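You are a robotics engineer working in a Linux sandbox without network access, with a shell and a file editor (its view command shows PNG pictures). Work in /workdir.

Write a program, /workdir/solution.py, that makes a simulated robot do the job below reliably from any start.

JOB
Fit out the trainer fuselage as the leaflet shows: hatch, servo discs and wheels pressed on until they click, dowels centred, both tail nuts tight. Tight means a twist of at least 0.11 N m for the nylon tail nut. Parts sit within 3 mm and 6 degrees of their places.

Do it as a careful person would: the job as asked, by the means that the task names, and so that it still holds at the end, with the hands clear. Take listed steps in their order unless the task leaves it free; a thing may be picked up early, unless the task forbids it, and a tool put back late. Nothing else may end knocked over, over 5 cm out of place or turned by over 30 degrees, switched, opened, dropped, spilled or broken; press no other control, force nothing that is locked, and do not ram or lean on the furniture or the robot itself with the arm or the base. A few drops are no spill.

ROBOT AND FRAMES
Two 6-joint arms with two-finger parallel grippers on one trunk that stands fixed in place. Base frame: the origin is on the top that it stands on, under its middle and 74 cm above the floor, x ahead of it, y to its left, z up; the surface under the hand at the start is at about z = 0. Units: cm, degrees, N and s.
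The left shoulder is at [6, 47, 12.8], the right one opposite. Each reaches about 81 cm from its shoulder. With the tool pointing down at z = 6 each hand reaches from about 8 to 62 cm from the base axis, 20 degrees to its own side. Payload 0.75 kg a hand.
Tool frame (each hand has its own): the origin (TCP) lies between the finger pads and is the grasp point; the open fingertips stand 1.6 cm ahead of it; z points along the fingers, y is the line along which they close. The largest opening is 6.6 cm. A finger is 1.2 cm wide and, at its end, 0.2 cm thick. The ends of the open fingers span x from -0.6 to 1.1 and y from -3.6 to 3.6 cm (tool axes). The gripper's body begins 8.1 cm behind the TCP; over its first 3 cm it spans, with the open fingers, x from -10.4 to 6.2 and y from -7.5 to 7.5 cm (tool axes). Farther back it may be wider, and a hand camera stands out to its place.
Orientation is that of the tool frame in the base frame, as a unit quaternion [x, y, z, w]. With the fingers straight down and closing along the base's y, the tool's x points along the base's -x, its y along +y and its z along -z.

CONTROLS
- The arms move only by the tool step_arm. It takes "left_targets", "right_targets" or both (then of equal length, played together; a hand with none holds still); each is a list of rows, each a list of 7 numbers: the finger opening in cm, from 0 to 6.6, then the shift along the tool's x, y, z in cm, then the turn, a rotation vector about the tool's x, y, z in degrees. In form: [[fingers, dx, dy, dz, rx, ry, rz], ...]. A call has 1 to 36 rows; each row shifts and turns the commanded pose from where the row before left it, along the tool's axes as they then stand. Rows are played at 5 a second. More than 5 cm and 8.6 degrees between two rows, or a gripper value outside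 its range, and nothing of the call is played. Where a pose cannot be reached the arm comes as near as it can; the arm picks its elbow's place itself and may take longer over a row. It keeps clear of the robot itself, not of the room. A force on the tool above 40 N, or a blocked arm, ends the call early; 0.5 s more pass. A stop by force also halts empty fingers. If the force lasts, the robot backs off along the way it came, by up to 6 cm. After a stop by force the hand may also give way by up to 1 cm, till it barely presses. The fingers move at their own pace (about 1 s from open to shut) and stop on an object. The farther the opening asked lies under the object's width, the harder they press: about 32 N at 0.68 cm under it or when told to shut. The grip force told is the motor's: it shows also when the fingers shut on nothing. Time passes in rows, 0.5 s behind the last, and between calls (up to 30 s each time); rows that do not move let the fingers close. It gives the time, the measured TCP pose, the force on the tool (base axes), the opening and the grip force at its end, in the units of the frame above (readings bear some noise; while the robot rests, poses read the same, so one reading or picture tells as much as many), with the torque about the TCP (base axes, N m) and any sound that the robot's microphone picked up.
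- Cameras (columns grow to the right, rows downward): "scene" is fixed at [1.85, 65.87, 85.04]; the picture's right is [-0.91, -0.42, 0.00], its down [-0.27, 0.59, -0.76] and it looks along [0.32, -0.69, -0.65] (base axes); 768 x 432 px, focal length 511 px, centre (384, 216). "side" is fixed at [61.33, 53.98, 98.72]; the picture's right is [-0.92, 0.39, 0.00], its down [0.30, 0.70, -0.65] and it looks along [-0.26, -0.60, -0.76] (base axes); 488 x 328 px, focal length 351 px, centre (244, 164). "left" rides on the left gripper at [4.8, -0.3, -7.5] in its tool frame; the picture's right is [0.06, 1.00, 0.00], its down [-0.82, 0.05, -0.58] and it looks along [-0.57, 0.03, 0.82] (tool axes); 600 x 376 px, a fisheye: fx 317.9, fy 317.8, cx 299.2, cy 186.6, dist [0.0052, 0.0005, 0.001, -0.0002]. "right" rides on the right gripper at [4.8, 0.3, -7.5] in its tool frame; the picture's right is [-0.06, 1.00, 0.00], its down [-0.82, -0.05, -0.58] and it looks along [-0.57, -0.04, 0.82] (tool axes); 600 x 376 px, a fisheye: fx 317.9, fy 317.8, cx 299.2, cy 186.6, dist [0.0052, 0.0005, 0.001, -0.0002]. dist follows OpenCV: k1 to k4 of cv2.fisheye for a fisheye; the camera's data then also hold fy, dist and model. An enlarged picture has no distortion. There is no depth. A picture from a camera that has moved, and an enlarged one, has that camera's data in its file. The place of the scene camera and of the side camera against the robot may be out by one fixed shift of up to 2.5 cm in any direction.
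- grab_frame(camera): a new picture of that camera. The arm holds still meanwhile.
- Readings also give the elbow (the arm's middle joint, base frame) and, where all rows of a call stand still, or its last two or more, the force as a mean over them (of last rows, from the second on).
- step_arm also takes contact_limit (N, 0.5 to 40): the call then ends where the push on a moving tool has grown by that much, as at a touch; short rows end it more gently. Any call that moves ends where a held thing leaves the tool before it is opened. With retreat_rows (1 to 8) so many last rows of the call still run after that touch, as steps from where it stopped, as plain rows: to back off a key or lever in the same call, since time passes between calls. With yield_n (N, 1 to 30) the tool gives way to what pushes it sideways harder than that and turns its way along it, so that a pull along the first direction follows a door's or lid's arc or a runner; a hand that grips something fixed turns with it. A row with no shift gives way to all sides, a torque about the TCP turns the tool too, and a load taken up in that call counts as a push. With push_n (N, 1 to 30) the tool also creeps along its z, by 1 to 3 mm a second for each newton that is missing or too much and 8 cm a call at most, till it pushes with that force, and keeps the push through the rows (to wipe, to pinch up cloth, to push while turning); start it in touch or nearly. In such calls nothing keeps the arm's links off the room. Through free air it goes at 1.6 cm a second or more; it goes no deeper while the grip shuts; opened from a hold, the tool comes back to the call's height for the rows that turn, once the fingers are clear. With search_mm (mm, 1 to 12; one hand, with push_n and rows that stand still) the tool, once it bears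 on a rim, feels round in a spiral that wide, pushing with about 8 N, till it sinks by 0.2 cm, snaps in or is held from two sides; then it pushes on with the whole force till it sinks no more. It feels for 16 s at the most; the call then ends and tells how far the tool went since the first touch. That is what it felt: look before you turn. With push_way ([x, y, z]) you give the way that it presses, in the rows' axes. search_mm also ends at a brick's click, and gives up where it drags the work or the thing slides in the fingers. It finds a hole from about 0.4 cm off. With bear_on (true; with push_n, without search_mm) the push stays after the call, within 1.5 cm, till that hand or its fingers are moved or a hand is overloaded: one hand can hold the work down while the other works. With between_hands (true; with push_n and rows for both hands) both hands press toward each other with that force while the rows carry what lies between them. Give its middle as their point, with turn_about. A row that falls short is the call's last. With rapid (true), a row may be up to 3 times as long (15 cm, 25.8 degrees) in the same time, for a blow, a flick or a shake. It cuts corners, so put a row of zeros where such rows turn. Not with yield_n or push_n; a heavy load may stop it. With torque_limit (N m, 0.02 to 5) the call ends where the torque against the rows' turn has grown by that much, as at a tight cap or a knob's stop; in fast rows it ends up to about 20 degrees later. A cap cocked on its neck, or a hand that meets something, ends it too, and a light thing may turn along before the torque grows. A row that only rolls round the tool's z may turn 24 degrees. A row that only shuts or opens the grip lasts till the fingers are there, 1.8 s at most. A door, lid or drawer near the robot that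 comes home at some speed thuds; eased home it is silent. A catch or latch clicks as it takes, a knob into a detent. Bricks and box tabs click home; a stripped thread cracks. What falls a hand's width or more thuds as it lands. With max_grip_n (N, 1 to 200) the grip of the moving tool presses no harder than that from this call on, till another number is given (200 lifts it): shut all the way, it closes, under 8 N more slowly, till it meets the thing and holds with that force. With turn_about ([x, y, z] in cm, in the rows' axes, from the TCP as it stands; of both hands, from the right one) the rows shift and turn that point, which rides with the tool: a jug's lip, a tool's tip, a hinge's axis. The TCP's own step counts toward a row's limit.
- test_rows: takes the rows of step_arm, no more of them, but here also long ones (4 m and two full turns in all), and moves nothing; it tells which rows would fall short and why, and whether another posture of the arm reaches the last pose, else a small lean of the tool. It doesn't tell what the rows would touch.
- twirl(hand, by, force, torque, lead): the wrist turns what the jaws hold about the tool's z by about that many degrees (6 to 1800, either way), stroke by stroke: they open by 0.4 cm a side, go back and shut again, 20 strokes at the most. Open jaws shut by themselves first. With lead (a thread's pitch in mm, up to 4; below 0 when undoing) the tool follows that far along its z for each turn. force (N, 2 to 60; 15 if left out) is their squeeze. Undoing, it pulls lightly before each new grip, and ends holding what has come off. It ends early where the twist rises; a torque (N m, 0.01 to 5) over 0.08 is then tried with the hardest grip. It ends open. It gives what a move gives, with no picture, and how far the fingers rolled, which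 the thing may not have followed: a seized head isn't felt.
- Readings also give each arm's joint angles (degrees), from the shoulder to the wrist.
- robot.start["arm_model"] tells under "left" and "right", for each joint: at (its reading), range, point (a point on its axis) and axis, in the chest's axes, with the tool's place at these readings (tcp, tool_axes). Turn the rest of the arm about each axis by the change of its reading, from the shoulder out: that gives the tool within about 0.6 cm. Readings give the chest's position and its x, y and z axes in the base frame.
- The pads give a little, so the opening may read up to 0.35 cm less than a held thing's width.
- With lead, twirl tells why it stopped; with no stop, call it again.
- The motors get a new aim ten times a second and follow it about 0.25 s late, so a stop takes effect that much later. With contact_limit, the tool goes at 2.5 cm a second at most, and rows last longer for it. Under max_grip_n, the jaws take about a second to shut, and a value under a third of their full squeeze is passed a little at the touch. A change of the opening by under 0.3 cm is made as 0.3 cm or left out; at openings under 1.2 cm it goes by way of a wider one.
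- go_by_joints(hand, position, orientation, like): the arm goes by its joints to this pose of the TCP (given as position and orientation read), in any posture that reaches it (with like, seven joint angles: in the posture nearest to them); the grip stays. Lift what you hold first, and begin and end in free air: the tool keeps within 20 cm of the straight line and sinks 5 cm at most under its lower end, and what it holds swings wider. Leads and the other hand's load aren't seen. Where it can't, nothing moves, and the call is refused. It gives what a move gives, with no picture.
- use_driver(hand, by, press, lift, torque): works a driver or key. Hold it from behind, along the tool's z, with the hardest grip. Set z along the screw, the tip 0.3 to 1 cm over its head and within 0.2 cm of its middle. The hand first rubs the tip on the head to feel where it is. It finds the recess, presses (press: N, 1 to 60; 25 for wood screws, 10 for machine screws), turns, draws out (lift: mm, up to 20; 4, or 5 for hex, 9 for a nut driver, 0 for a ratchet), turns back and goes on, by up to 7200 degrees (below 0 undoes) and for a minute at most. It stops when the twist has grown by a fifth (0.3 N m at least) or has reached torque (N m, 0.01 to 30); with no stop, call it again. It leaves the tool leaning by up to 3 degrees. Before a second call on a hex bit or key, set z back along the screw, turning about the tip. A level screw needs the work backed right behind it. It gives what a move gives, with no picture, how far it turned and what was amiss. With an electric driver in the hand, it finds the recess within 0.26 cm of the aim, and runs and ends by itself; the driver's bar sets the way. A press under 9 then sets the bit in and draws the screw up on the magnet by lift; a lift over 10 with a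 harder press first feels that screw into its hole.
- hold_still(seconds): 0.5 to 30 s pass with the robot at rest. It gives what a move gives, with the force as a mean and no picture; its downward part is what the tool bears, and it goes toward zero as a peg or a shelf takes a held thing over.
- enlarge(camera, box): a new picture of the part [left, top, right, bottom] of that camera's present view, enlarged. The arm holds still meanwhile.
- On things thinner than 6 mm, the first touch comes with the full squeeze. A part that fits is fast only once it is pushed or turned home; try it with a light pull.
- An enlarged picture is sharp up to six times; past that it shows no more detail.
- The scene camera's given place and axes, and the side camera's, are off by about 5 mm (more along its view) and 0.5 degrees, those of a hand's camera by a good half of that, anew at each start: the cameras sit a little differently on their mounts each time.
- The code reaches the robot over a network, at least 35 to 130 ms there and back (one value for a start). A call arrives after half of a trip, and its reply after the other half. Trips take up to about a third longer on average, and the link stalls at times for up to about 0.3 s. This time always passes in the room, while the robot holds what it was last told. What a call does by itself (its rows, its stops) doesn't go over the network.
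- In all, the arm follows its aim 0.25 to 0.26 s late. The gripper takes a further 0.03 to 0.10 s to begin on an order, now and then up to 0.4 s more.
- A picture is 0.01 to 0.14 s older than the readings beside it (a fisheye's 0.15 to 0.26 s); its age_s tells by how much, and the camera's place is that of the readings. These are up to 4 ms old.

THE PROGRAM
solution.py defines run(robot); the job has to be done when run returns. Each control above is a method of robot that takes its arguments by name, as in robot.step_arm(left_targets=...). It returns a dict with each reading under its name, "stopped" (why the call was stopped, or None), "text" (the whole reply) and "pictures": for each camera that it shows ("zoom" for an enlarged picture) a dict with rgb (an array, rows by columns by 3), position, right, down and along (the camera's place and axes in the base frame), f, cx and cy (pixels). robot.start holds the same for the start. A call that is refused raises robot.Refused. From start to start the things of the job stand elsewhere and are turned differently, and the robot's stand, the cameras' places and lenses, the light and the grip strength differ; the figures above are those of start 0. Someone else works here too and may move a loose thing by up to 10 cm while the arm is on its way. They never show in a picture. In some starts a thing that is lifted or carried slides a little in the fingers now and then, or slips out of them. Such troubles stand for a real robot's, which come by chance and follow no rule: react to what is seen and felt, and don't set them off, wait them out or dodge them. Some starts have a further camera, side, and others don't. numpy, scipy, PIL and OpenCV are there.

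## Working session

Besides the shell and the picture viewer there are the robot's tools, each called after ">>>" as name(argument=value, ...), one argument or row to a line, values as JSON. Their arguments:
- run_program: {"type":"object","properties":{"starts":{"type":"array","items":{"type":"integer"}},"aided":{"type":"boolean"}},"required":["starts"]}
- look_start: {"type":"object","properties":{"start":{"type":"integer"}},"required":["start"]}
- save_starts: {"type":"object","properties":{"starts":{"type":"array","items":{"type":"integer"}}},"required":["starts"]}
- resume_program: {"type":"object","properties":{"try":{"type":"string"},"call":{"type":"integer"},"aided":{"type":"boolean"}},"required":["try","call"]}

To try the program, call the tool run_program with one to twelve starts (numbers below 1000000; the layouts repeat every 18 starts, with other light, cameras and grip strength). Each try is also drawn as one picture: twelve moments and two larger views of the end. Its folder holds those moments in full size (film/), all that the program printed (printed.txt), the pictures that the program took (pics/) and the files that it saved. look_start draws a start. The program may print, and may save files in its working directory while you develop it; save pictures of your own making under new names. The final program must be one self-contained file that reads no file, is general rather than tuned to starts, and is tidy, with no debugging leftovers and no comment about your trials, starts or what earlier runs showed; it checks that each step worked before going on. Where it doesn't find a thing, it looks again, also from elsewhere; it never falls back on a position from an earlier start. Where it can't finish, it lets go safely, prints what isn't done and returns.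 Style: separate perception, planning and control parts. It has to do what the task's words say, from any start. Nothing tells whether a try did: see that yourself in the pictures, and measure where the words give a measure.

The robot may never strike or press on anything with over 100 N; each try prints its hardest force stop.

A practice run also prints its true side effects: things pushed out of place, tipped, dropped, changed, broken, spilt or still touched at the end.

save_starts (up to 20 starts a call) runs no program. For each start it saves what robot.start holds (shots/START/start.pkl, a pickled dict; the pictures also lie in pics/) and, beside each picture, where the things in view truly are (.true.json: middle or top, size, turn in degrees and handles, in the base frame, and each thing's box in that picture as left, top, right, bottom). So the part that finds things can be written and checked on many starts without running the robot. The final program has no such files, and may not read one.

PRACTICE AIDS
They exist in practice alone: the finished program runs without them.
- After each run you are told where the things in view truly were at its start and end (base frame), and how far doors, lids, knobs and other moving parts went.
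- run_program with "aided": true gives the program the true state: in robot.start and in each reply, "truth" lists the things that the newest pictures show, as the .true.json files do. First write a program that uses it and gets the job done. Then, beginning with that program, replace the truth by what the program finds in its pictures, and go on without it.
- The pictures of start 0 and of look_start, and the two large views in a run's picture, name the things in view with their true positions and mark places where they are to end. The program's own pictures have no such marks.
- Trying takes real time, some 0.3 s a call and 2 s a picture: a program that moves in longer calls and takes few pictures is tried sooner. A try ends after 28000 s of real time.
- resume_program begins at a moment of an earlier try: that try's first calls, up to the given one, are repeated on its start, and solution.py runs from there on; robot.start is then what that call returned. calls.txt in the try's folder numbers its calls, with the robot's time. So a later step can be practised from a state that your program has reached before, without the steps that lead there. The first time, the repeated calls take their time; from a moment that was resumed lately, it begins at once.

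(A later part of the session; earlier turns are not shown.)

View /workdir/v/a.png

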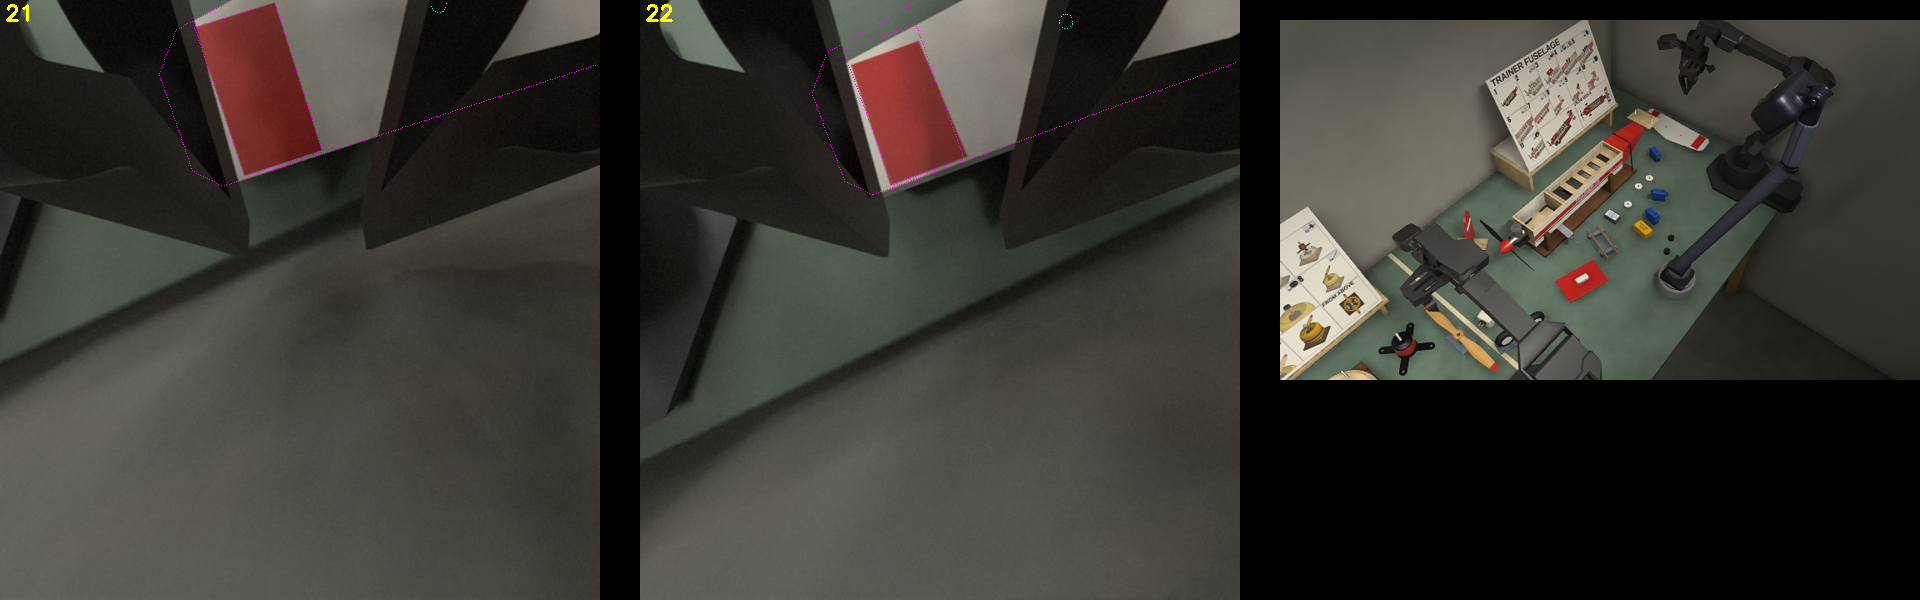

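```bash
cd /workdir && wc -l src/*.py && cat src/52_grips.py
```

```text
   104 src/10_geometry.py
    58 src/15_arm.py
   108 src/20_solids.py
    68 src/30_shapes.py
    77 src/32_parts.py
   208 src/40_fit.py
   175 src/42_detect.py
    95 src/44_calibration.py
   129 src/46_scene.py
    68 src/50_room.py
   155 src/52_grips.py
   252 src/54_plan.py
   175 src/60_hand.py
   163 src/65_insert.py
   290 src/70_job.py
  2125 total


# ======================================================================================================
# PLANNING: how parts are held and where they go
# ======================================================================================================
MAX_OPENING, NUT_OPENING = 6.6, 2.7


class Grip:
    """A pose of the tool in a part's frame. The fingertips go `depth` past the point; they close along the part's y
    turned by `yaw`, and the tool is tilted about that line. `cost` tells how much less sure the hold is."""

    def __init__(self, point, yaw, tilt, width, depth=0.0, cost=0.0, aside=0.3):
        self.tool = pose(point) @ spin("z", yaw) @ spin("y", 180 - tilt) @ shift(-aside, 0, depth - 1.6)
        self.width, self.cost = width, cost + (tilt / 45) ** 2
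        self.open, self.loose = min(MAX_OPENING, width + 1.6), min(MAX_OPENING, max(width + 0.7, 1.3))


def upright_grips(point, yaw, width, steepest=45, cost=0.0):
    """Grips from above, either way round, with the lowest corner of the fingertips at the point's height."""
    return [Grip(point + 0.5 * abs(np.sin(np.radians(tilt))) * UP, yaw + turn, tilt, width, cost=cost)
            for turn in (0, 180) for tilt in np.arange(-steepest, steepest + 1, 7.5)]


def tailplane_grips():
    """Across the chord, near either tip."""
    return [Grip((x, side * y, 0.3), yaw, tilt, width, depth, cost + 0.75 - depth)
            for x, y, width, cost in ((-0.62, 9.5, 5.95, 0), (-0.75, 11, 5.7, 0.5)) for side in (1, -1) for yaw in (90, 270)
            for tilt in (-30, -15, 0, 15, 30) for depth in (0.75, 0.15)]


def fin_grips():
    """By its faces, low or high; or, with less of a hold, by its edges near the top or by an end of its foot."""
    return (upright_grips((-0.5, 0, 4.0), 0, FIN_THICKNESS, 60) + upright_grips((-1.8, 0, 7.5), 0, FIN_THICKNESS, 60, 0.5)
            + upright_grips((-1.9, 0, 8.4), 90, 4.9, 52.5, 5)
            + [Grip((0, side * 3.3, 0.3), 90 + turn, side * way * tilt, 4.0, 0, 6)
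               for side in (1, -1) for turn, way in ((0, -1), (180, 1)) for tilt in (22.5, 30, 37.5, 45, 52.5)])


def nut_grip(tilt):
    """The lowest corner of the fingertips stays just above the nut's foot, and passes it the more the tool leans."""
    sine, cosine = np.sin(np.radians(tilt)), np.cos(np.radians(tilt))
    return Grip((0.5 * sine * abs(sine), 0, 0.75), 0, tilt, 1.8, (0.52 - 0.5 * abs(sine)) / cosine)


GRIPS = {
    TANK: upright_grips((0, 0, 2.4), 0, 4.0),
    HATCH: upright_grips((0, 0, 1.15), 0, 1.6) + upright_grips((0, 0, 1.15), 90, 3.4, 37.5, 0.3),
    PACK: upright_grips((0, 0, 1.9), 90, 3.0),
    RECEIVER: upright_grips((0, 0, 1.0), 90, 2.8),
    SERVO: upright_grips((0, 0, 2.75), 90, 2.0),
    DISC: upright_grips((0, 0, 0.15), 0, 2.4, 30),
    DOWEL: [Grip((0, 5.2, 0), 270, tilt, 0.6, 0.5) for tilt in range(0, 61, 10)],
    TAILPLANE: tailplane_grips(),
    FIN: fin_grips(),
    NUT: [nut_grip(tilt) for tilt in range(-60, 61, 5)],
    WHEEL: [Grip((0, 0, 0), 90, tilt, 2 * WHEEL_RADIUS, 0.8, aside=0.5) for tilt in (-24, -16, *range(-10, 11, 2), 16, 24)],
}
GRIPS = {kind: [grip for grip in grips if Room(kind.solids).gap(moved_balls(grip.tool, BODY_BALLS), 1) > 0.4]
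         for kind, grips in GRIPS.items()}
POKES = [grip for yaw in range(0, 180, 15) for grip in upright_grips((0, 0, 0.1), yaw, 0)]


def likenesses(kind):
    """The turns of a round part after which it is as it was."""
    if kind in (DOWEL, WHEEL):
        return np.array([spin("z", flip) @ spin("y", roll) for flip in (0, 180) for roll in range(-72, 73, 3 if kind is WHEEL else 72)])
    return np.array([spin("z", turn) for turn in range(0, 360, 360 if kind.period else 15)])


class Gate:
    """A narrow place that a part enters when it is `before` short of its seat. It finds its way in if its `points`
    come within `capture` of their places; with a `pivot` it can only be swung about that."""

    def __init__(self, before, capture, points=((0, 0, 0),), pivot=None):
        self.before, self.capture, self.points, self.pivot = before, capture, np.array(points, float), pivot


class Seat:
    """A part's place. It is in the open from `clear` before it, goes in along `way` through a gate and perhaps a
    `second` one, and may have to be pressed, with up to `clicks` newtons, till it clicks. It is let go `short` of its place."""

    def __init__(self, name, kind, position, gate, clear, way=-UP, clicks=0, short=0.0, second=None):
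        self.name, self.kind, self.pose, self.way = name, kind, pose(position), np.array(way, float)
        self.gate, self.second, self.depth, self.clear, self.clicks, self.short = gate, second, gate.before, clear, clicks, short

    @classmethod
    def spot(cls, kind, where):
        """A place to put a part down for a while."""
        seat = cls("spot", kind, (0, 0, 0), Gate(0, 0.4), 2.5)
        seat.pose = where
        return seat

    def before(self, distance):
        return pose(-distance * self.way)

    def shortfall(self, where):
        """How far a part at this pose has yet to go along the way, and how far it is off to the side."""
        apart = apply(self.pose, self.kind.centre) - apply(where, self.kind.centre)
        return apart @ self.way, np.linalg.norm(np.cross(apart, self.way))

    def holds(self, where):
        """Whether a part at this pose is at least partly in."""
        short, aside = self.shortfall(where)
        return short < self.depth - 0.2 and aside < 0.35


def ends(x, y):
    return (x, y, 0), (-x, -y, 0)


SERVO_SEAT, DOWEL_TIP = TRAY - FLANGE, [(0, -DOWEL_HALF_LENGTH, 0)]
SEATS = [
    Seat("tank", TANK, (-6.85, 0, BAY_FLOOR), Gate(0.7, 0.3, ends(4, 0)), 5.8),
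    Seat("hatch", HATCH, (-6.25, 0, RIM - 0.48), Gate(0.48, 0.15, ends(5, 0)), 2.5, clicks=32),
    Seat("battery pack", PACK, (POCKETS[0][0], 0, 9.6), Gate(1.8, 0.2, ends(0, 2.5)), 4.3),
    Seat("receiver", RECEIVER, (POCKETS[1][0], 0, 10.6), Gate(0.8, 0.13, ends(0, 2)), 3.3),
    *[Seat(f"servo {n}", SERVO, (POCKETS[n + 1][0], 0, SERVO_SEAT), Gate(FLANGE, 0.13, ends(0, 2)), 5.0) for n in (1, 2, 3)],
    *[Seat(f"servo disc {n}", DISC, (POCKETS[n + 1][0], SHAFT_Y, SERVO_SEAT + 3.8), Gate(0.4, 0.1), 2.0, clicks=29)
      for n in (1, 2, 3)],
    *[Seat(f"{name} dowel", DOWEL, (x, 0, DOWEL_HEIGHT), Gate(DOWEL_HALF_LENGTH + 4, 0.11, DOWEL_TIP), 11.5, (0, -1, 0),
           second=Gate(DOWEL_HALF_LENGTH - 3.6, 0.11, DOWEL_TIP, (0, 1.6, 0))) for name, x in zip(("front", "rear"), DOWEL_HOLES)],
    Seat("tailplane", TAILPLANE, (STUD_X, 0, TAIL_SEAT), Gate(STUD_TOP - TAIL_SEAT, 0.13, ends(0, STUD_Y)), 3.8),
    Seat("fin", FIN, (STUD_X, 0, TAIL_SEAT + 0.6), Gate(STUD_TOP - TAIL_SEAT - 0.6, 0.13, ends(0, STUD_Y)), 3.2),
    *[Seat(f"{name} tail nut", NUT, (STUD_X, side * STUD_Y, TAIL_SEAT + 1), Gate(STUD_TOP - TAIL_SEAT - 1, 0.11), 2.8, short=0.35)
      for name, side in zip(SIDES, (1, -1))],
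    *[Seat(f"{name} wheel", WHEEL, (AXLE_X, side * (COLLAR_Y + WHEEL_HALF_WIDTH), AXLE_Z),
           Gate(AXLE_END - COLLAR_Y, 0.13, [(0, -side * WHEEL_HALF_WIDTH, 0)]), clear, (0, -side, 0), clicks=24, short=short)
      for name, side, clear, short in (("right", -1, 2.7, 1.2), ("left", 1, 3.8, 0))],
]


class Aims:
    """Small offsets at which a gate may truly lie; each try that fails makes those near it less likely."""

    def __init__(self, seat, gate, count=300):
        self.way, self.gate, entry = seat.way, gate, seat.before(gate.before) @ seat.pose
        self.points, across = apply(entry, gate.points), 1 - np.abs(seat.way)
        if gate.pivot is None:
            centre, spread = self.points.mean(0), np.r_[0.11 * across, np.radians(0.9) * seat.way * (len(self.points) > 1)]
        else:
            centre, spread = apply(entry, gate.pivot), np.radians(1.2) * np.eye(6)[5]
        twists = np.vstack([np.zeros(6), RANDOM.normal(size=(count, 6)) * spread])
        self.offsets = [pose(centre) @ twist_pose(twist) @ pose(-centre) for twist in twists]
        self.places, self.chances = np.array([apply(offset, self.points) for offset in self.offsets]), np.ones(count + 1)

    def reach(self, places):
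        apart = np.linalg.norm(np.cross(self.places - places[..., None, :, :], self.way), axis=-1).max(-1)
        return 1 / (1 + (apart / self.gate.capture) ** 4)

    def best(self):
        return self.offsets[np.argmax(self.reach(self.places) @ self.chances) if self.chances.min() < 1 else 0]

    def rule_out(self, offset):
        self.chances *= 1 - 0.85 * self.reach(apply(offset, self.points))
```

```bash
cd /workdir && cat src/54_plan.py
```

```text
# ======================================================================================================
# PLANNING: grasps, views and routes
# ======================================================================================================
PARKED = {"left": np.array([0, -28, 104, 0, 100, 0.0]), "right": np.array([15, -28, 104, 0, 100, 0.0])}
SKINS = {kind: skin(kind.solids, 0.4 + kind.radius / 15) for kind in KIT}


class Trouble(Exception):
    """Something did not go as planned."""


class Stopped(Trouble):
    """The robot ended a move early."""


class Plan:
    """A hand and a grip, with the poses that the part is deemed to have where it lies and where it goes."""

    def __init__(self, cost, side, grip, thing, lying, seat, seated):
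        self.cost, self.side, self.grip = cost, side, grip
        self.thing, self.lying, self.seat, self.seated = thing, lying, seat, seated

    def pick(self, back=0.0):
        return self.lying @ self.grip.tool @ shift(z=-back)

    def put(self):
        return self.seated @ self.grip.tool


def approach_distance(kind, grip):
    """How far the tool has to draw back for its fingertips to be well clear of the part."""
    points = apply(inverse(grip.tool), SKINS[kind][:, :3])
    return 1.6 - points[np.abs(points[:, 0]) < 2, 2].min() + 2.5


def touching_distance(room, tool, balls, way):
    """How far back along a way a tool has to be for it only just to touch something."""
    back = 4.0
    for step in 2 * 0.5 ** np.arange(8):
        back += step if room.gap(moved_balls(pose(-back * way) @ tool, balls), 0.1) <= 0 else -step
    return back


class Planner:
    def __init__(self, calibration, scene):
        self.calibration, self.scene, self.setbacks = calibration, scene, []

    def room(self, without=None, more=(), table=0.0):
        """Everything in the way, with the robot's mast and the feet of its arms; the table may be deemed lower."""
        robot = [rod(5.8, "z", (0, 0), (0, 9), "black", sides=12), rod(2.6, "z", (0, 0), (0, 110), "black", sides=8)]
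        robot += [rod(radius, "z", arm.shoulder[:2], (0, top), "black", sides=12)
                  for arm in self.calibration.arms.values() for radius, top in ((11, 2.5), (7.5, 15))]
        return Room(placed(BENCH[:1], shift(z=table)) + BENCH[1:] + FUSELAGE.solids + self.scene.solids(without) + list(more)
                    + placed(robot, inverse(self.calibration.fuselage)))

    def slack(self, side, tools):
        """Degrees left to the joints' limits; the elbow's nearness to the end wall counts as such a limit."""
        arm, joints = self.calibration.arms[side], self.calibration.joints(side, tools)
        way, raised = np.radians(joints[..., 0] - heading(self.calibration.fuselage)), np.radians(joints[..., 1])
        reach = np.minimum(*[(30 * np.sin(raised) + ahead * np.cos(raised)) * np.cos(way) for ahead in (0, 6)])
        room = apply(inverse(self.calibration.fuselage), arm.shoulder)[0] + reach - 2 * np.abs(np.sin(way)) - 4.2 - END_WALL
        return np.fmin(arm.slack(joints), 3 + 8 * (room - 0.3))

    def costs(self, room, stations, openings, least):
        """For each hand the cost of each row of tool poses, by their nearness to joint limits, things and setbacks."""
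        slack = {side: self.slack(side, stations).min(-1) for side in SIDES}
        gaps = np.full(len(stations), -1.0)
        for index in np.nonzero(np.maximum(*slack.values()) > 3)[0]:
            gaps[index] = 1.0
            for tool in stations[index]:
                if gaps[index] > least:
                    gaps[index] = room.hand_gap(tool, openings[index], gaps[index])
        tightness = np.where(gaps > least, 3 * (1 - gaps) ** 3, np.inf)
        costs = {side: tightness + np.where(s > 3, (np.maximum(28 - s, 0) / 11) ** 2, np.inf) for side, s in slack.items()}
        for side, tool in self.setbacks:
            costs[side] += 3 * np.exp(-np.sum(((stations[:, 0] - tool) * [2, 2, 2, 0.25]) ** 2, axis=(1, 2)))
        return costs

    def grip_costs(self, kind, where, room, stations, opening, least):
        """For each hand and grip, the cost and the best of the poses that the part may be deemed to have."""
        poses, grips = where @ likenesses(kind), GRIPS[kind]
        tools = np.array([stations(like @ grip.tool, grip) for grip in grips for like in poses])
        costs = self.costs(room, tools, np.repeat([opening(grip) for grip in grips], len(poses)), least)
        steep = np.degrees(np.arccos(np.clip(-tools[:, 0, 2, 2], -1, 1))) / 90
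        costs = {side: (cost + steep ** 2).reshape(len(grips), -1) for side, cost in costs.items()}
        return {side: (cost.min(1), poses[cost.argmin(1)]) for side, cost in costs.items()}

    def pick_costs(self, thing, where):
        backs = {grip: approach_distance(thing.kind, grip) for grip in GRIPS[thing.kind]}
        stations = lambda tool, grip: [tool, tool @ shift(z=-1.5), tool @ shift(z=-backs[grip]), shift(z=3) @ tool]
        return self.grip_costs(thing.kind, where, self.room(thing, table=-0.8), stations, lambda grip: grip.open, 0.1)

    def seat_costs(self, seat):
        stations = lambda tool, grip: [*(seat.before(before) @ tool for before in (seat.short, seat.depth, seat.clear)),
                                       seat.before(seat.short) @ tool @ shift(z=-2.5)]
        return self.grip_costs(seat.kind, seat.pose, self.room(table=-0.8), stations, lambda grip: grip.loose, -0.12)

    @staticmethod
    def join(thing, picks, seat, seats):
        """The best way to take a thing to a seat with one grip."""
        plans = [Plan(picks[side][0][n] + seats[side][0][n] + grip.cost, side, grip, thing, picks[side][1][n], seat, seats[side][1][n])
                 for side in SIDES for n, grip in enumerate(GRIPS[thing.kind])]
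        return min(plans, key=lambda plan: plan.cost)

    def choose(self, things, seat):
        """The best plan for one of these things; it may take the thing to a spot on the table for a new grip first."""
        seats, picks = self.seat_costs(seat), {thing: self.pick_costs(thing, thing.pose) for thing in things}
        best = min((self.join(thing, picks[thing], seat, seats) for thing in things), key=lambda plan: plan.cost)
        if best.cost > 9 and not seat.kind.stand:
            thing = min(things, key=lambda t: min(cost.min() for cost, _ in picks[t].values()))
            best = self.relay(thing, seat, best.cost - 3) or best
        return best if np.isfinite(best.cost) else None

    def relay(self, thing, seat, least=np.inf):
        """A plan to move a thing to a spot from which it is easily taken to its seat."""
        picks, seats, best = self.pick_costs(thing, thing.pose), self.seat_costs(seat), None
        enough = 2.5 + sum(min(cost.min() for cost, _ in costs.values()) for costs in (picks, seats))
        for spot in self.free_spots(thing, 30):
            first = self.join(thing, picks, spot, self.seat_costs(spot))
            if first.cost < least:
                total = first.cost + self.join(thing, self.pick_costs(thing, spot.pose), seat, seats).cost
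                if total < least:
                    best, least = first, total
            if least < enough:
                break
        return best

    def covered(self, seat):
        """The loose things that will be hard to get at once a seat above them is filled."""
        roof = Room(placed(seat.kind.solids, shift(z=-seat.pose[2, 3]) @ seat.pose))
        return [thing for thing in self.scene.loose
                if thing.kind is not seat.kind and roof.gap(moved_balls(thing.pose, SKINS[thing.kind]), 6) < 6]

    def free_spots(self, thing, count):
        room, spots = self.room(thing, table=-9), []
        for number, (x, y, turn) in enumerate(RANDOM.uniform((-35, 11, -70), (10, 32, 70), (20 * count, 3))):
            spot, gap = Seat.spot(thing.kind, shift(x, y) @ spin("z", turn)), 3 if number < 10 * count else 1.5
            if len(spots) < count and room.gap(moved_balls(spot.pose, SKINS[thing.kind]), gap) >= gap:
                spots.append(spot)
        return spots

    def nudge(self, thing, seat):
        """How the right hand's shut fingertips can swing one end of the tailplane round on its stand, to where there is
        room to grip it: their first and last poses, and the pose that the tailplane is then due to have."""
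        seats, room, plate, options = self.seat_costs(seat), self.room(thing), Room(thing.solids()), []
        for end, distance in itertools.product((1, -1), (-3.6, -2.6, -1.6, 1.6, 2.6, 3.6, 4.6)):
            turn = spin("z", -end * np.degrees(distance / (RIB_Y + 10)))
            there = thing.pose @ shift(y=-end * RIB_Y) @ turn @ shift(y=end * RIB_Y)
            options.append((self.join(thing, self.pick_costs(thing, there), seat, seats).cost + 0.5 * abs(distance), end, distance, there))
        for cost, end, distance, there in sorted(options, key=lambda option: option[0]):
            way, stations = np.sign(distance) * thing.pose[:3, 0], []
            for poke in POKES:
                tool = thing.pose @ shift(y=10 * end) @ poke.tool
                touch = pose(-touching_distance(plate, tool, hand_balls(0), way) * way) @ tool
                stations.append([pose(move) @ touch for move in (-0.5 * way, abs(distance) * way, 3 * UP - 0.5 * way)])
            costs = self.costs(room, np.array(stations), np.zeros(len(POKES)), 0.2)["right"] + [poke.cost for poke in POKES]
            if np.isfinite(cost + costs.min()):
                return *stations[costs.argmin()][:2], there
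        raise Trouble("it lies where no hand can get at it")

    def swing(self, nut, seat):
        """The hand, its tool poses along the widest clockwise stroke that there is room for round a nut, and which of
        these is best to come in by."""
        room, best = self.room(nut), (0, None, None)
        for side, grip in itertools.product(SIDES, GRIPS[NUT]):
            tools = np.array([shift(z=0.1) @ seat.pose @ spin("z", -yaw) @ grip.tool for yaw in range(0, 360, 5)])
            free = [slack > 4 and room.hand_gap(tool, NUT_OPENING, 0.3) > 0.2 for tool, slack in zip(tools, self.slack(side, tools))]
            for first in np.nonzero(free)[0]:
                count = min(np.argmin(np.roll(free, -first)), 25)
                if count - grip.cost > best[0]:
                    best = count - grip.cost, side, np.roll(tools, -first, 0)[:count]
        _, side, tools = best
        if best[0] < 4:
            raise Trouble("there is no room to turn it")
        ease = [min(slack / 20, room.hand_gap(tool, NUT_OPENING, 1)) for tool, slack in zip(tools, self.slack(side, tools @ shift(z=-2.5)))]
        return side, tools, np.argmax(ease)

    def view(self, point, distance, sides=SIDES):
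        """A hand and a tool pose whose camera looks down on a point."""
        room, options = self.room(), []
        for side in sides:
            outward = point - apply(inverse(self.calibration.fuselage), self.calibration.arms[side].shoulder)
            for swing, tilt, share in itertools.product((0, -45, 45, -90, 90), range(-10, 51, 10), (1, 0.8)):
                turn = spin("z", np.degrees(np.arctan2(outward[1], outward[0])) + swing) @ spin("y", 180 - tilt)
                tool = pose(point) @ turn @ shift(-4.8, 0, 7.5 - share * distance)
                slack = self.slack(side, tool)
                if slack > 5:
                    options.append(((tilt / 30) ** 2 + abs(swing) / 90 + 4 * (1 - share) + 5 / slack, side, tool))
        for _, side, tool in sorted(options, key=lambda option: option[0]):
            if self.gap(room, side, self.calibration.joints(side, tool), hand_balls(MAX_OPENING), 2.5) >= 2.5:
                return side, tool
        raise Trouble("no view of that place")

    def gap(self, room, side, joints, balls, most):
        links = self.calibration.links(side, joints)
        most = room.gap(moved_balls(links[-1], balls), most)
        return room.gap(arm_balls(links), room.gap(moved_balls(links[-1], BODY_BALLS), most))

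    def freest(self, side, start, moves, balls, without=None):
        """The first of these straight moves that takes the hand no nearer to things, or else the best of them."""
        room, ranks = self.room(without), []
        now = min(self.gap(room, side, self.calibration.joints(side, start), balls, 1) - 0.1, 0.6)
        for goal in moves:
            path = self.calibration.joints(side, np.array([blend(start, goal, share) for share in (0.3, 0.6, 1)]))
            if self.calibration.arms[side].slack(path).min() > -4:
                ranks.append((min(self.gap(room, side, joints, balls, now) for joints in path), goal))
                if ranks[-1][0] >= now:
                    return goal
        return max(ranks, key=lambda rank: rank[0], default=(0, start))[1]

    def lift(self, side, tool, balls, thing):
        return self.freest(side, tool, [shift(z=height) @ tool for height in (3.5, 2.5, 1.5)], balls, thing)

    def withdrawal(self, side, tool, balls, distance):
        moves = [move for share in (1, 0.6, 0.3) for move in (tool @ shift(z=-share * distance), shift(z=share * distance) @ tool)]
        return self.freest(side, tool, moves, balls)

    def route(self, side, start, goal, balls, without=None):
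        """Joint readings from start to goal by a few corners; the margin to things grows from both ends."""
        room, arm = self.room(without), self.calibration.arms[side]
        ends = [(joints, self.gap(room, side, joints, balls, 3)) for joints in (start, goal)]

        def free(first, last, margin):
            count = int(arm.sweep(first, last) / 1.2) + 2
            for joints in np.linspace(first, last, count)[np.argsort(np.arange(count) * 0.618 % 1)]:
                wanted = min(margin, *(gap - 0.15 + 0.08 * margin * arm.sweep(joints, end) for end, gap in ends))
                if self.gap(room, side, joints, balls, wanted) < wanted - 1e-6:
                    return False
            return True

        def branches(path, margin):
            end = path[-1]
            moves = [np.array([0, -lift, fold * lift, 0, (1 - fold) * lift * level, 0])
                     for lift in (5, 10, 17, 25, 35) for fold, level in ((0, 0), (0.5, 0), (0, 1))]
            moves += list(RANDOM.normal((0, -12, 0, 0, 0, 0), (9, 8, 12, 8, 12, 12), (70, 6)) * np.linspace(1, 0.2, 70)[:, None])
            found = (path + [end + move] for move in moves
                     if arm.slack(end + move) > min(3, arm.slack(end)) and free(end, end + move, margin))
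            return list(itertools.islice(found, 12))

        trees = [[start]], [[goal]]
        for margin, afresh in ((2.5, True), (1.5, True), (0.8, True), (0.3, True), (0.3, False), (0.3, False)):
            if afresh and free(start, goal, margin):
                return [start, goal]
            trees = [tree[:1] + [longer for path in (tree[:1] if afresh else tree[-3:]) for longer in branches(path, margin)]
                     for tree in trees]
            pairs = sorted(itertools.product(*trees), key=lambda p: sum(map(arm.sweep, p[0] + p[1][::-1], p[0][1:] + p[1][::-1])))
            for first, last in pairs[::1 + len(pairs) // 300]:
                if free(first[-1], last[-1], margin):
                    return first + last[::-1]
        raise Trouble("no free route")
```

```bash
cd /workdir && cat src/60_hand.py src/65_insert.py
```

```text
# ======================================================================================================
# CONTROL: one arm. Its soft joints sag, and trail their aims by an amount that depends on the way they last went.
# ======================================================================================================
def signs(values):
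    return np.where(values > 0, 1, -1)


def circling(way, sizes, step):
    """Vectors of these sizes across a way, each turned on by `step` degrees."""
    first, turns = unit(np.cross(way, [1, 0, 0])), np.radians(step * np.arange(len(sizes)))
    return sizes[:, None] * (np.outer(np.cos(turns), first) + np.outer(np.sin(turns), np.cross(way, first)))


class Hand:
    SOFTNESS = np.array([0.68, 0.26, 0.24, 1.1, 0.45, 2.8])  # degrees for a newton metre

    def __init__(self, robot, calibration, side):
        self.robot, self.calibration, self.side, self.arm = robot, calibration, side, calibration.arms[side]
        self.ways, self.bias, self.fingers = np.zeros(6), np.zeros(6), MAX_OPENING
        self.load, self.hold, self.span, self.sounds = None, None, 0.0, ""
        self.read(robot.start)
        self.send(self.joints)

    def read(self, reply):
        self.reply, self.joints = reply, self.arm.solve(read_pose(reply, self.side))
        self.opening = reply[self.side + "_gripper_width"]
        self.sounds += str(reply.get("heard") or "")
        if reply.get("stopped"):
            self.command = read_pose(reply, self.side)
        if self.load and self.opening < self.span - min(0.8, 0.6 * self.span):
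            self.load.pose, self.load = self.tool @ self.hold, None
            raise Trouble("it slipped out of the fingers")
        if reply.get("stopped"):
            raise Stopped(reply["stopped"])

    @property
    def tool(self):
        return self.calibration.tool(self.side, self.joints)

    def balls(self, opening=None):
        fingers = hand_balls(self.opening if opening is None else opening)
        return np.vstack([fingers, moved_balls(self.hold, SKINS[self.load.kind])]) if self.load else fingers

    def lag(self, joints, ways):
        upper, fore, hand = np.sin(np.radians([joints[1] + self.arm.bend, joints[1] + joints[2], joints[1] + joints[2] + joints[4]]))
        sag = np.array([0, 0.8 * upper + 0.65 * fore + 0.15 * hand, 0.52 * fore + 0.35 * hand, 0, 0.2 * hand, 0])
        return sag + self.bias - ways * np.array([0.34, 0.17 + 0.47 * abs(sag[1]), 0.45, 0.15, 0.15, 0.2])

    def order(self, control, **arguments):
        try:
            self.read(control(**arguments))
        except self.robot.Refused:
            self.command = read_pose(self.reply, self.side)
            raise Trouble("out of reach")

    def send(self, joints):
        """Has the joints go straight to these readings, which is the most exact way to make a short move."""
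        self.aim, self.command = joints, self.arm.tool(joints - self.lag(joints, self.ways))
        self.order(self.robot.go_by_joints, hand=self.side, position=self.command[:3, 3].tolist(),
                   orientation=Rotation.from_matrix(self.command[:3, :3]).as_quat().tolist(), like=self.reply[self.side + "_joint angles"])

    def play(self, poses, **options):
        """Sends poses (as the robot reads them) in rows."""
        rows = []
        for goal in poses:
            start = self.command
            count = int(max(np.linalg.norm(goal[:3, 3] - start[:3, 3]) / 4.8, angle_between(start, goal) / 8.3)) + 1
            for n in range(1, count + 1):
                step, self.command = inverse(self.command) @ blend(start, goal, n / count), blend(start, goal, n / count)
                rows.append([float(v) for v in (self.fingers, *step[:3, 3], *np.degrees(turn_vector(step)))])
        for first in range(0, len(rows), 36):
            self.order(self.robot.step_arm, **{self.side + "_targets": rows[first:first + 36]}, **options)
            if "out of reach" in self.reply["text"]:
                self.command = read_pose(self.reply, self.side)
                raise Trouble("out of reach")

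    def turn_to(self, before, after):
        self.ways = np.where(np.abs(after - before) > 0.02, signs(after - before), self.ways)

    def follow(self, path, opening=None, **options):
        """Has the joints themselves follow a path of readings and come to rest; the fingers may be set first."""
        poses, self.fingers = ([], self.fingers) if opening is None else ([self.command], opening)
        for before, after in zip(path, path[1:]):
            self.turn_to(before, after)
            poses.append(self.arm.tool(after - self.lag(after, self.ways)))
        self.aim = path[-1]
        self.play(poses + poses[-1:], **options)

    def travel(self, corners):
        """Goes by way of corners in joint space, slowly near both ends."""
        marks = np.r_[0, np.cumsum([self.arm.sweep(*pair) for pair in zip(corners, corners[1:])])]
        stops = [0.0]
        while stops[-1] < marks[-1]:
            stops.append(stops[-1] + min(3.6, 1.2 + 0.5 * stops[-1], 0.7 + 0.35 * (marks[-1] - stops[-1])))
        stops = np.array(stops) * marks[-1] / max(stops[-1], 1e-9)
        self.follow(np.array([np.interp(stops, marks, joint) for joint in np.transpose(corners)]).T)

    def line(self, start, goal, step):
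        count = int(max(np.linalg.norm(goal[:3, 3] - start[:3, 3]), angle_between(start, goal) / 4) / step) + 1
        path = self.calibration.joints(self.side, np.array([blend(start, goal, n / count) for n in range(count + 1)]))
        if np.isnan(path).any():
            raise Trouble("out of reach")
        return path

    def slide(self, goal, step=1.0):
        """Moves the tool in a straight line through free air."""
        self.follow(self.line(self.tool, goal, step))

    def stroke(self, start, goal, step=0.4, **options):
        """Goes on from where the tool has homed in, perhaps into touch."""
        self.follow(self.line(start, goal, step), **options)

    def step(self, goal):
        """Goes on to a pose close to the one last aimed at."""
        joints = self.calibration.joints(self.side, goal)
        if np.isnan(joints).any():
            raise Trouble("out of reach")
        self.turn_to(self.aim, joints)
        self.send(joints)

    def miss(self, goal, point):
        return apply(self.tool, point) - apply(goal, point)

    def creep(self, goal, way, before, trust=0.5, run_up=1.6):
        """One step of an approach along `way` on which each joint keeps turning one way; `trust` is how much of the
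        step's error is put down to the joints' lag. With none, the joints take up their places for the approach."""
        back = min(before, 0.25 + (before - 0.25) * (run_up - 0.25) / 1.35) if before > 0.25 else before
        onward, end, *backs = self.calibration.joints(self.side, np.array([pose(d * way) @ goal for d in (0.2, 0, -back, -back / 2)]))
        near = next((joints for joints in backs if self.arm.slack(joints) > -4), end)
        ways, start = signs(onward - end), self.joints
        aim = near if before < 0.3 else end - ways * np.maximum(ways * (end - near), 0.4 * before)
        if np.isnan(aim + onward).any():
            raise Trouble("out of reach")
        self.ways = ways if trust or before < 0.3 else signs(aim - start)
        self.send(aim)
        if before > 0:
            told = (self.ways * (self.joints - start) > 0.08) | (self.ways * (aim - self.joints) > 0)
            self.bias = np.clip(self.bias + (trust or 0.7) * told * (self.joints - aim), -1.5, 1.5)

    def push(self, goals, point, forces):
        """Aims so far beyond poses that the tool, held there at one of its points, pushes with these forces in turn."""
        path, poses = self.calibration.joints(self.side, np.broadcast_to(goals, (len(forces), 4, 4))), []
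        if np.isnan(path).any():
            raise Trouble("out of reach")
        for before, joints, force in zip([path[0], *path], path, forces @ self.calibration.fuselage[:3, :3].T):
            self.turn_to(before, joints)
            torque = np.r_[force, np.cross(apply(self.arm.tool(joints), point), force)] @ np.degrees(self.arm.twists(joints)) / 100
            poses.append(self.arm.tool(joints - self.lag(joints, self.ways) + self.SOFTNESS * torque))
        self.play(poses)

    def wiggle(self, goal, point, way, force):
        """Pushes along `way` while nudging the tool round and round, so that friction does not keep it from giving way."""
        nudges = circling(way, np.array([0, 2, 4, 4, 4, 4, 4, 3, 1.5, 0, 0]), 72)
        here, onward = self.calibration.joints(self.side, np.array([goal, pose(0.2 * way) @ goal]))
        self.ways = np.nan_to_num(np.tanh((onward - here) / 0.1))
        self.push(goal, point, np.outer(np.minimum(1, 0.4 + 0.2 * np.arange(11)), force * way) + nudges)

    def rub(self, goal, point, way, force, reach):
        """Slides the tool round in a widening spiral, and back to its middle, while it pushes along `way`."""
        moves = circling(way, reach * np.r_[0, np.linspace(0.25, 1, 31), 0.6, 0.3, 0, 0], 30)
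        self.push(np.array([pose(move) @ goal for move in moves]), point, np.outer(np.ones(len(moves)), force * way))

    def set_fingers(self, opening, **options):
        self.fingers = float(np.clip(opening, 0, MAX_OPENING))
        self.play([self.command], **options)

    def picture(self, box):
        reply = self.robot.enlarge(camera=self.side, box=box)
        self.sounds += str(reply.get("heard") or "")
        return reply["pictures"]["zoom"]

    def clicked(self):
        return "snap" in self.sounds or "click" in self.sounds


# ======================================================================================================
# CONTROL: putting a part in
# ======================================================================================================
class Insertion:
    """Brings the load of a hand home. Distances are reckoned back from the part's place, against the seat's way."""

    def __init__(self, job, hand, plan):
        self.job, self.hand, self.plan, self.seat, self.way = job, hand, plan, plan.seat, plan.seat.way
        self.offset, hand.sounds = np.eye(4), ""

    def tool(self, before):
        return self.offset @ self.seat.before(before) @ self.plan.seated @ inverse(self.hand.hold)

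    @property
    def point(self):
        return self.hand.hold[:3, 3]

    @property
    def short(self):
        return -self.hand.miss(self.tool(0), self.point) @ self.way

    def carry_out(self):
        hand, seat = self.hand, self.seat
        if not seat.holds(hand.tool @ hand.hold):
            self.job.move(hand, self.tool(seat.clear))
            self.job.take_bearings(hand)
            self.enter(seat.gate)
        if seat.second and self.short > seat.second.before - 0.6:
            self.thread(seat.second)
        if seat.depth > 0.6:
            self.advance(seat.short)
        for _ in range(4):
            if seat.second and 0.06 < abs(self.short) < 1:
                hand.creep(self.tool(-0.5 * self.short), np.sign(self.short) * self.way, 0)
        print(seat.name, "short", self.short, hand.sounds)  # DBG
        if seat.clicks and not seat.short and not hand.clicked():
            self.press(self.tool(self.short), self.point)
        self.let_go()

    def enter(self, gate):
        """Finds the way through a gate, aiming a little differently each time that it fails."""
        hand, seat, aims = self.hand, self.seat, Aims(self.seat, gate)
        points = apply(inverse(self.plan.seated) @ seat.pose, gate.points)
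        misses = lambda: hand.miss(self.tool(gate.before), apply(hand.hold, points))
        for attempt in range(8):
            self.offset = aims.best()
            for _ in range(3):
                for before, trust in ((1.6, 0), (1.1, 1), (0.65, 0.7)):
                    hand.creep(self.tool(gate.before), self.way, before, trust, seat.clear - gate.before)
                self.job.take_bearings(hand)
                hand.creep(self.tool(gate.before), self.way, 0.25)
                if np.linalg.norm(np.cross(misses().mean(0), self.way)) < 0.8 * gate.capture:
                    break
            self.offset = globals().get("MISAIM", lambda s, a: np.eye(4))(seat, attempt) @ self.offset  # DBG
            hand.creep(self.tool(gate.before), self.way, -0.15)
            tried, tip = hand.tool @ hand.hold @ inverse(seat.before(gate.before) @ self.plan.seated), apply(hand.hold, points.mean(0))
            print(seat.name, "try", attempt, "miss", misses().mean(0))  # DBG
            if gate.before < 0.6:
                if not seat.clicks or self.snap_on(tip, 0.4 + 0.04 * attempt):
                    return
            else:
                hand.creep(self.tool(gate.before), self.way, -0.55)
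                for last in (False, True):
                    if min(misses() @ self.way) > 0.3:
                        self.job.take_bearings(hand)
                    if min(misses() @ self.way) > 0.3:
                        return
                    if not last:
                        hand.wiggle(self.tool(self.short), tip, self.way, 5)
                        hand.creep(self.tool(gate.before), self.way, -0.7)
                        print("wiggled", misses().mean(0))  # DBG
            aims.rule_out(tried)
        raise Trouble("it does not go in")

    def snap_on(self, tip, most):
        """Feels a shallow part into its seat, and presses it only if it has sunk to less than `most` short."""
        hand, entered = self.hand, self.seat.depth - 0.15
        hand.wiggle(self.tool(entered), tip, self.way, 4)
        print("light", hand.miss(self.tool(0), tip), hand.sounds)  # DBG
        if self.short > entered + 0.05:
            hand.rub(self.tool(self.short - 0.05), tip, self.way, 3, 0.26)
            hand.wiggle(self.tool(entered), tip, self.way, 4)
            print("rubbed", hand.miss(self.tool(0), tip), hand.sounds)  # DBG
        if self.short < most:
            self.press(self.tool(self.short), tip)
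        if self.short < -0.3 and not hand.clicked():
            raise Trouble("it found nothing to hold it")
        return hand.clicked()

    def press(self, goal, point):
        """Pushes harder and harder till a click is heard, and lets up again."""
        for share in (0.45, 0.72, 1):
            try:
                if not self.hand.clicked():
                    self.hand.wiggle(goal, point, self.way, share * self.seat.clicks)
                    print("press", share, self.hand.miss(goal, point), self.hand.reply[self.hand.side + "_force"], self.hand.sounds)  # DBG
            except Stopped:
                print("press stopped", share, self.hand.reply["stopped"], self.hand.miss(goal, point), self.hand.sounds)  # DBG
                break
        self.hand.push(goal, point, np.outer([4, 0, 0], self.way))

    def advance(self, end):
        """Goes on in short strokes for as long as the load follows; tells whether it got to the end."""
        for _ in range(8):
            now = self.short
            if now < end + 0.15:
                break
            goal = max(now - 1.5, end - 0.05)
            self.hand.stroke(self.tool(now), self.tool(goal))
            if self.short > goal + 0.3:
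                self.hand.wiggle(self.tool(self.short), self.point, self.way, 5)
                print("stuck", now, goal, self.short)  # DBG
            if self.short > now - 0.1:
                break
        return self.short < end + 0.3

    def thread(self, gate):
        """Finds the second hole for a rod that is through the first. The rod tips in the fingers as the hand rises and
        sinks, so its end is rubbed up and down the far wall."""
        hand, aims = self.hand, Aims(self.seat, gate)
        self.advance(gate.before + 0.9)
        for attempt in range(6):
            self.offset = aims.best()
            hand.stroke(hand.tool, self.tool(gate.before + 1.2))
            self.job.take_bearings(hand, measure_hold=False)
            hand.stroke(hand.tool, self.tool(gate.before - 0.65), 0.3)
            wall = self.short
            print("thread", attempt, hand.miss(self.tool(gate.before), self.point))  # DBG
            for rise in np.interp(np.arange(1, 25), (0, 6, 18, 24), (0, -0.42, 0.42, 0)) if wall > gate.before - 0.4 else ():
                hand.step(shift(z=rise) @ self.tool(wall - 0.5))
                print("  scan", round(rise, 2), hand.miss(self.tool(gate.before), self.point), hand.reply[hand.side + "_force"])  # DBG
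                if self.short < wall - 0.28:
                    break
            if self.short < max(wall - 0.28, gate.before - 0.4):
                self.offset = shift(z=hand.miss(self.tool(self.short), self.point)[2]) @ self.offset
                if self.advance(gate.before - 1.1):
                    return
            aims.rule_out(self.offset)
        raise Trouble("it does not find the second hole")

    def let_go(self):
        hand, plan = self.hand, self.plan
        plan.thing.pose, hand.load = hand.tool @ hand.hold, None
        hand.set_fingers(plan.grip.loose)
        if self.seat.clicks and self.seat.short and not hand.clicked():
            self.shove()
        self.job.back_off(hand, approach_distance(self.seat.kind, plan.grip))

    def shove(self):
        """Pushes a wheel home along its axle with the edges of the half open fingers."""
        hand, plan, seat = self.hand, self.plan, self.seat
        edge = touching_distance(Room(placed(WHEEL.solids, plan.seated)), plan.put(), hand_balls(4.5), self.way)
        tool, short = lambda before: seat.before(edge + before) @ plan.put(), seat.shortfall(plan.thing.pose)[0]
        hand.slide(tool(short + 0.2), 0.4)
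        hand.set_fingers(4.5)
        print("shove from", hand.miss(tool(0), (0.3, 0, 0.8)), hand.opening)  # DBG
        hand.stroke(tool(short + 0.2), tool(0.1), 0.25)
        print("shoved", edge, short, hand.miss(tool(0), (0.3, 0, 0.8)), hand.sounds)  # DBG
        self.press(tool(0.1), (0.5, 0, 0.8))
        plan.thing.pose = plan.seated
        hand.slide(tool(0.7), 0.4)
```

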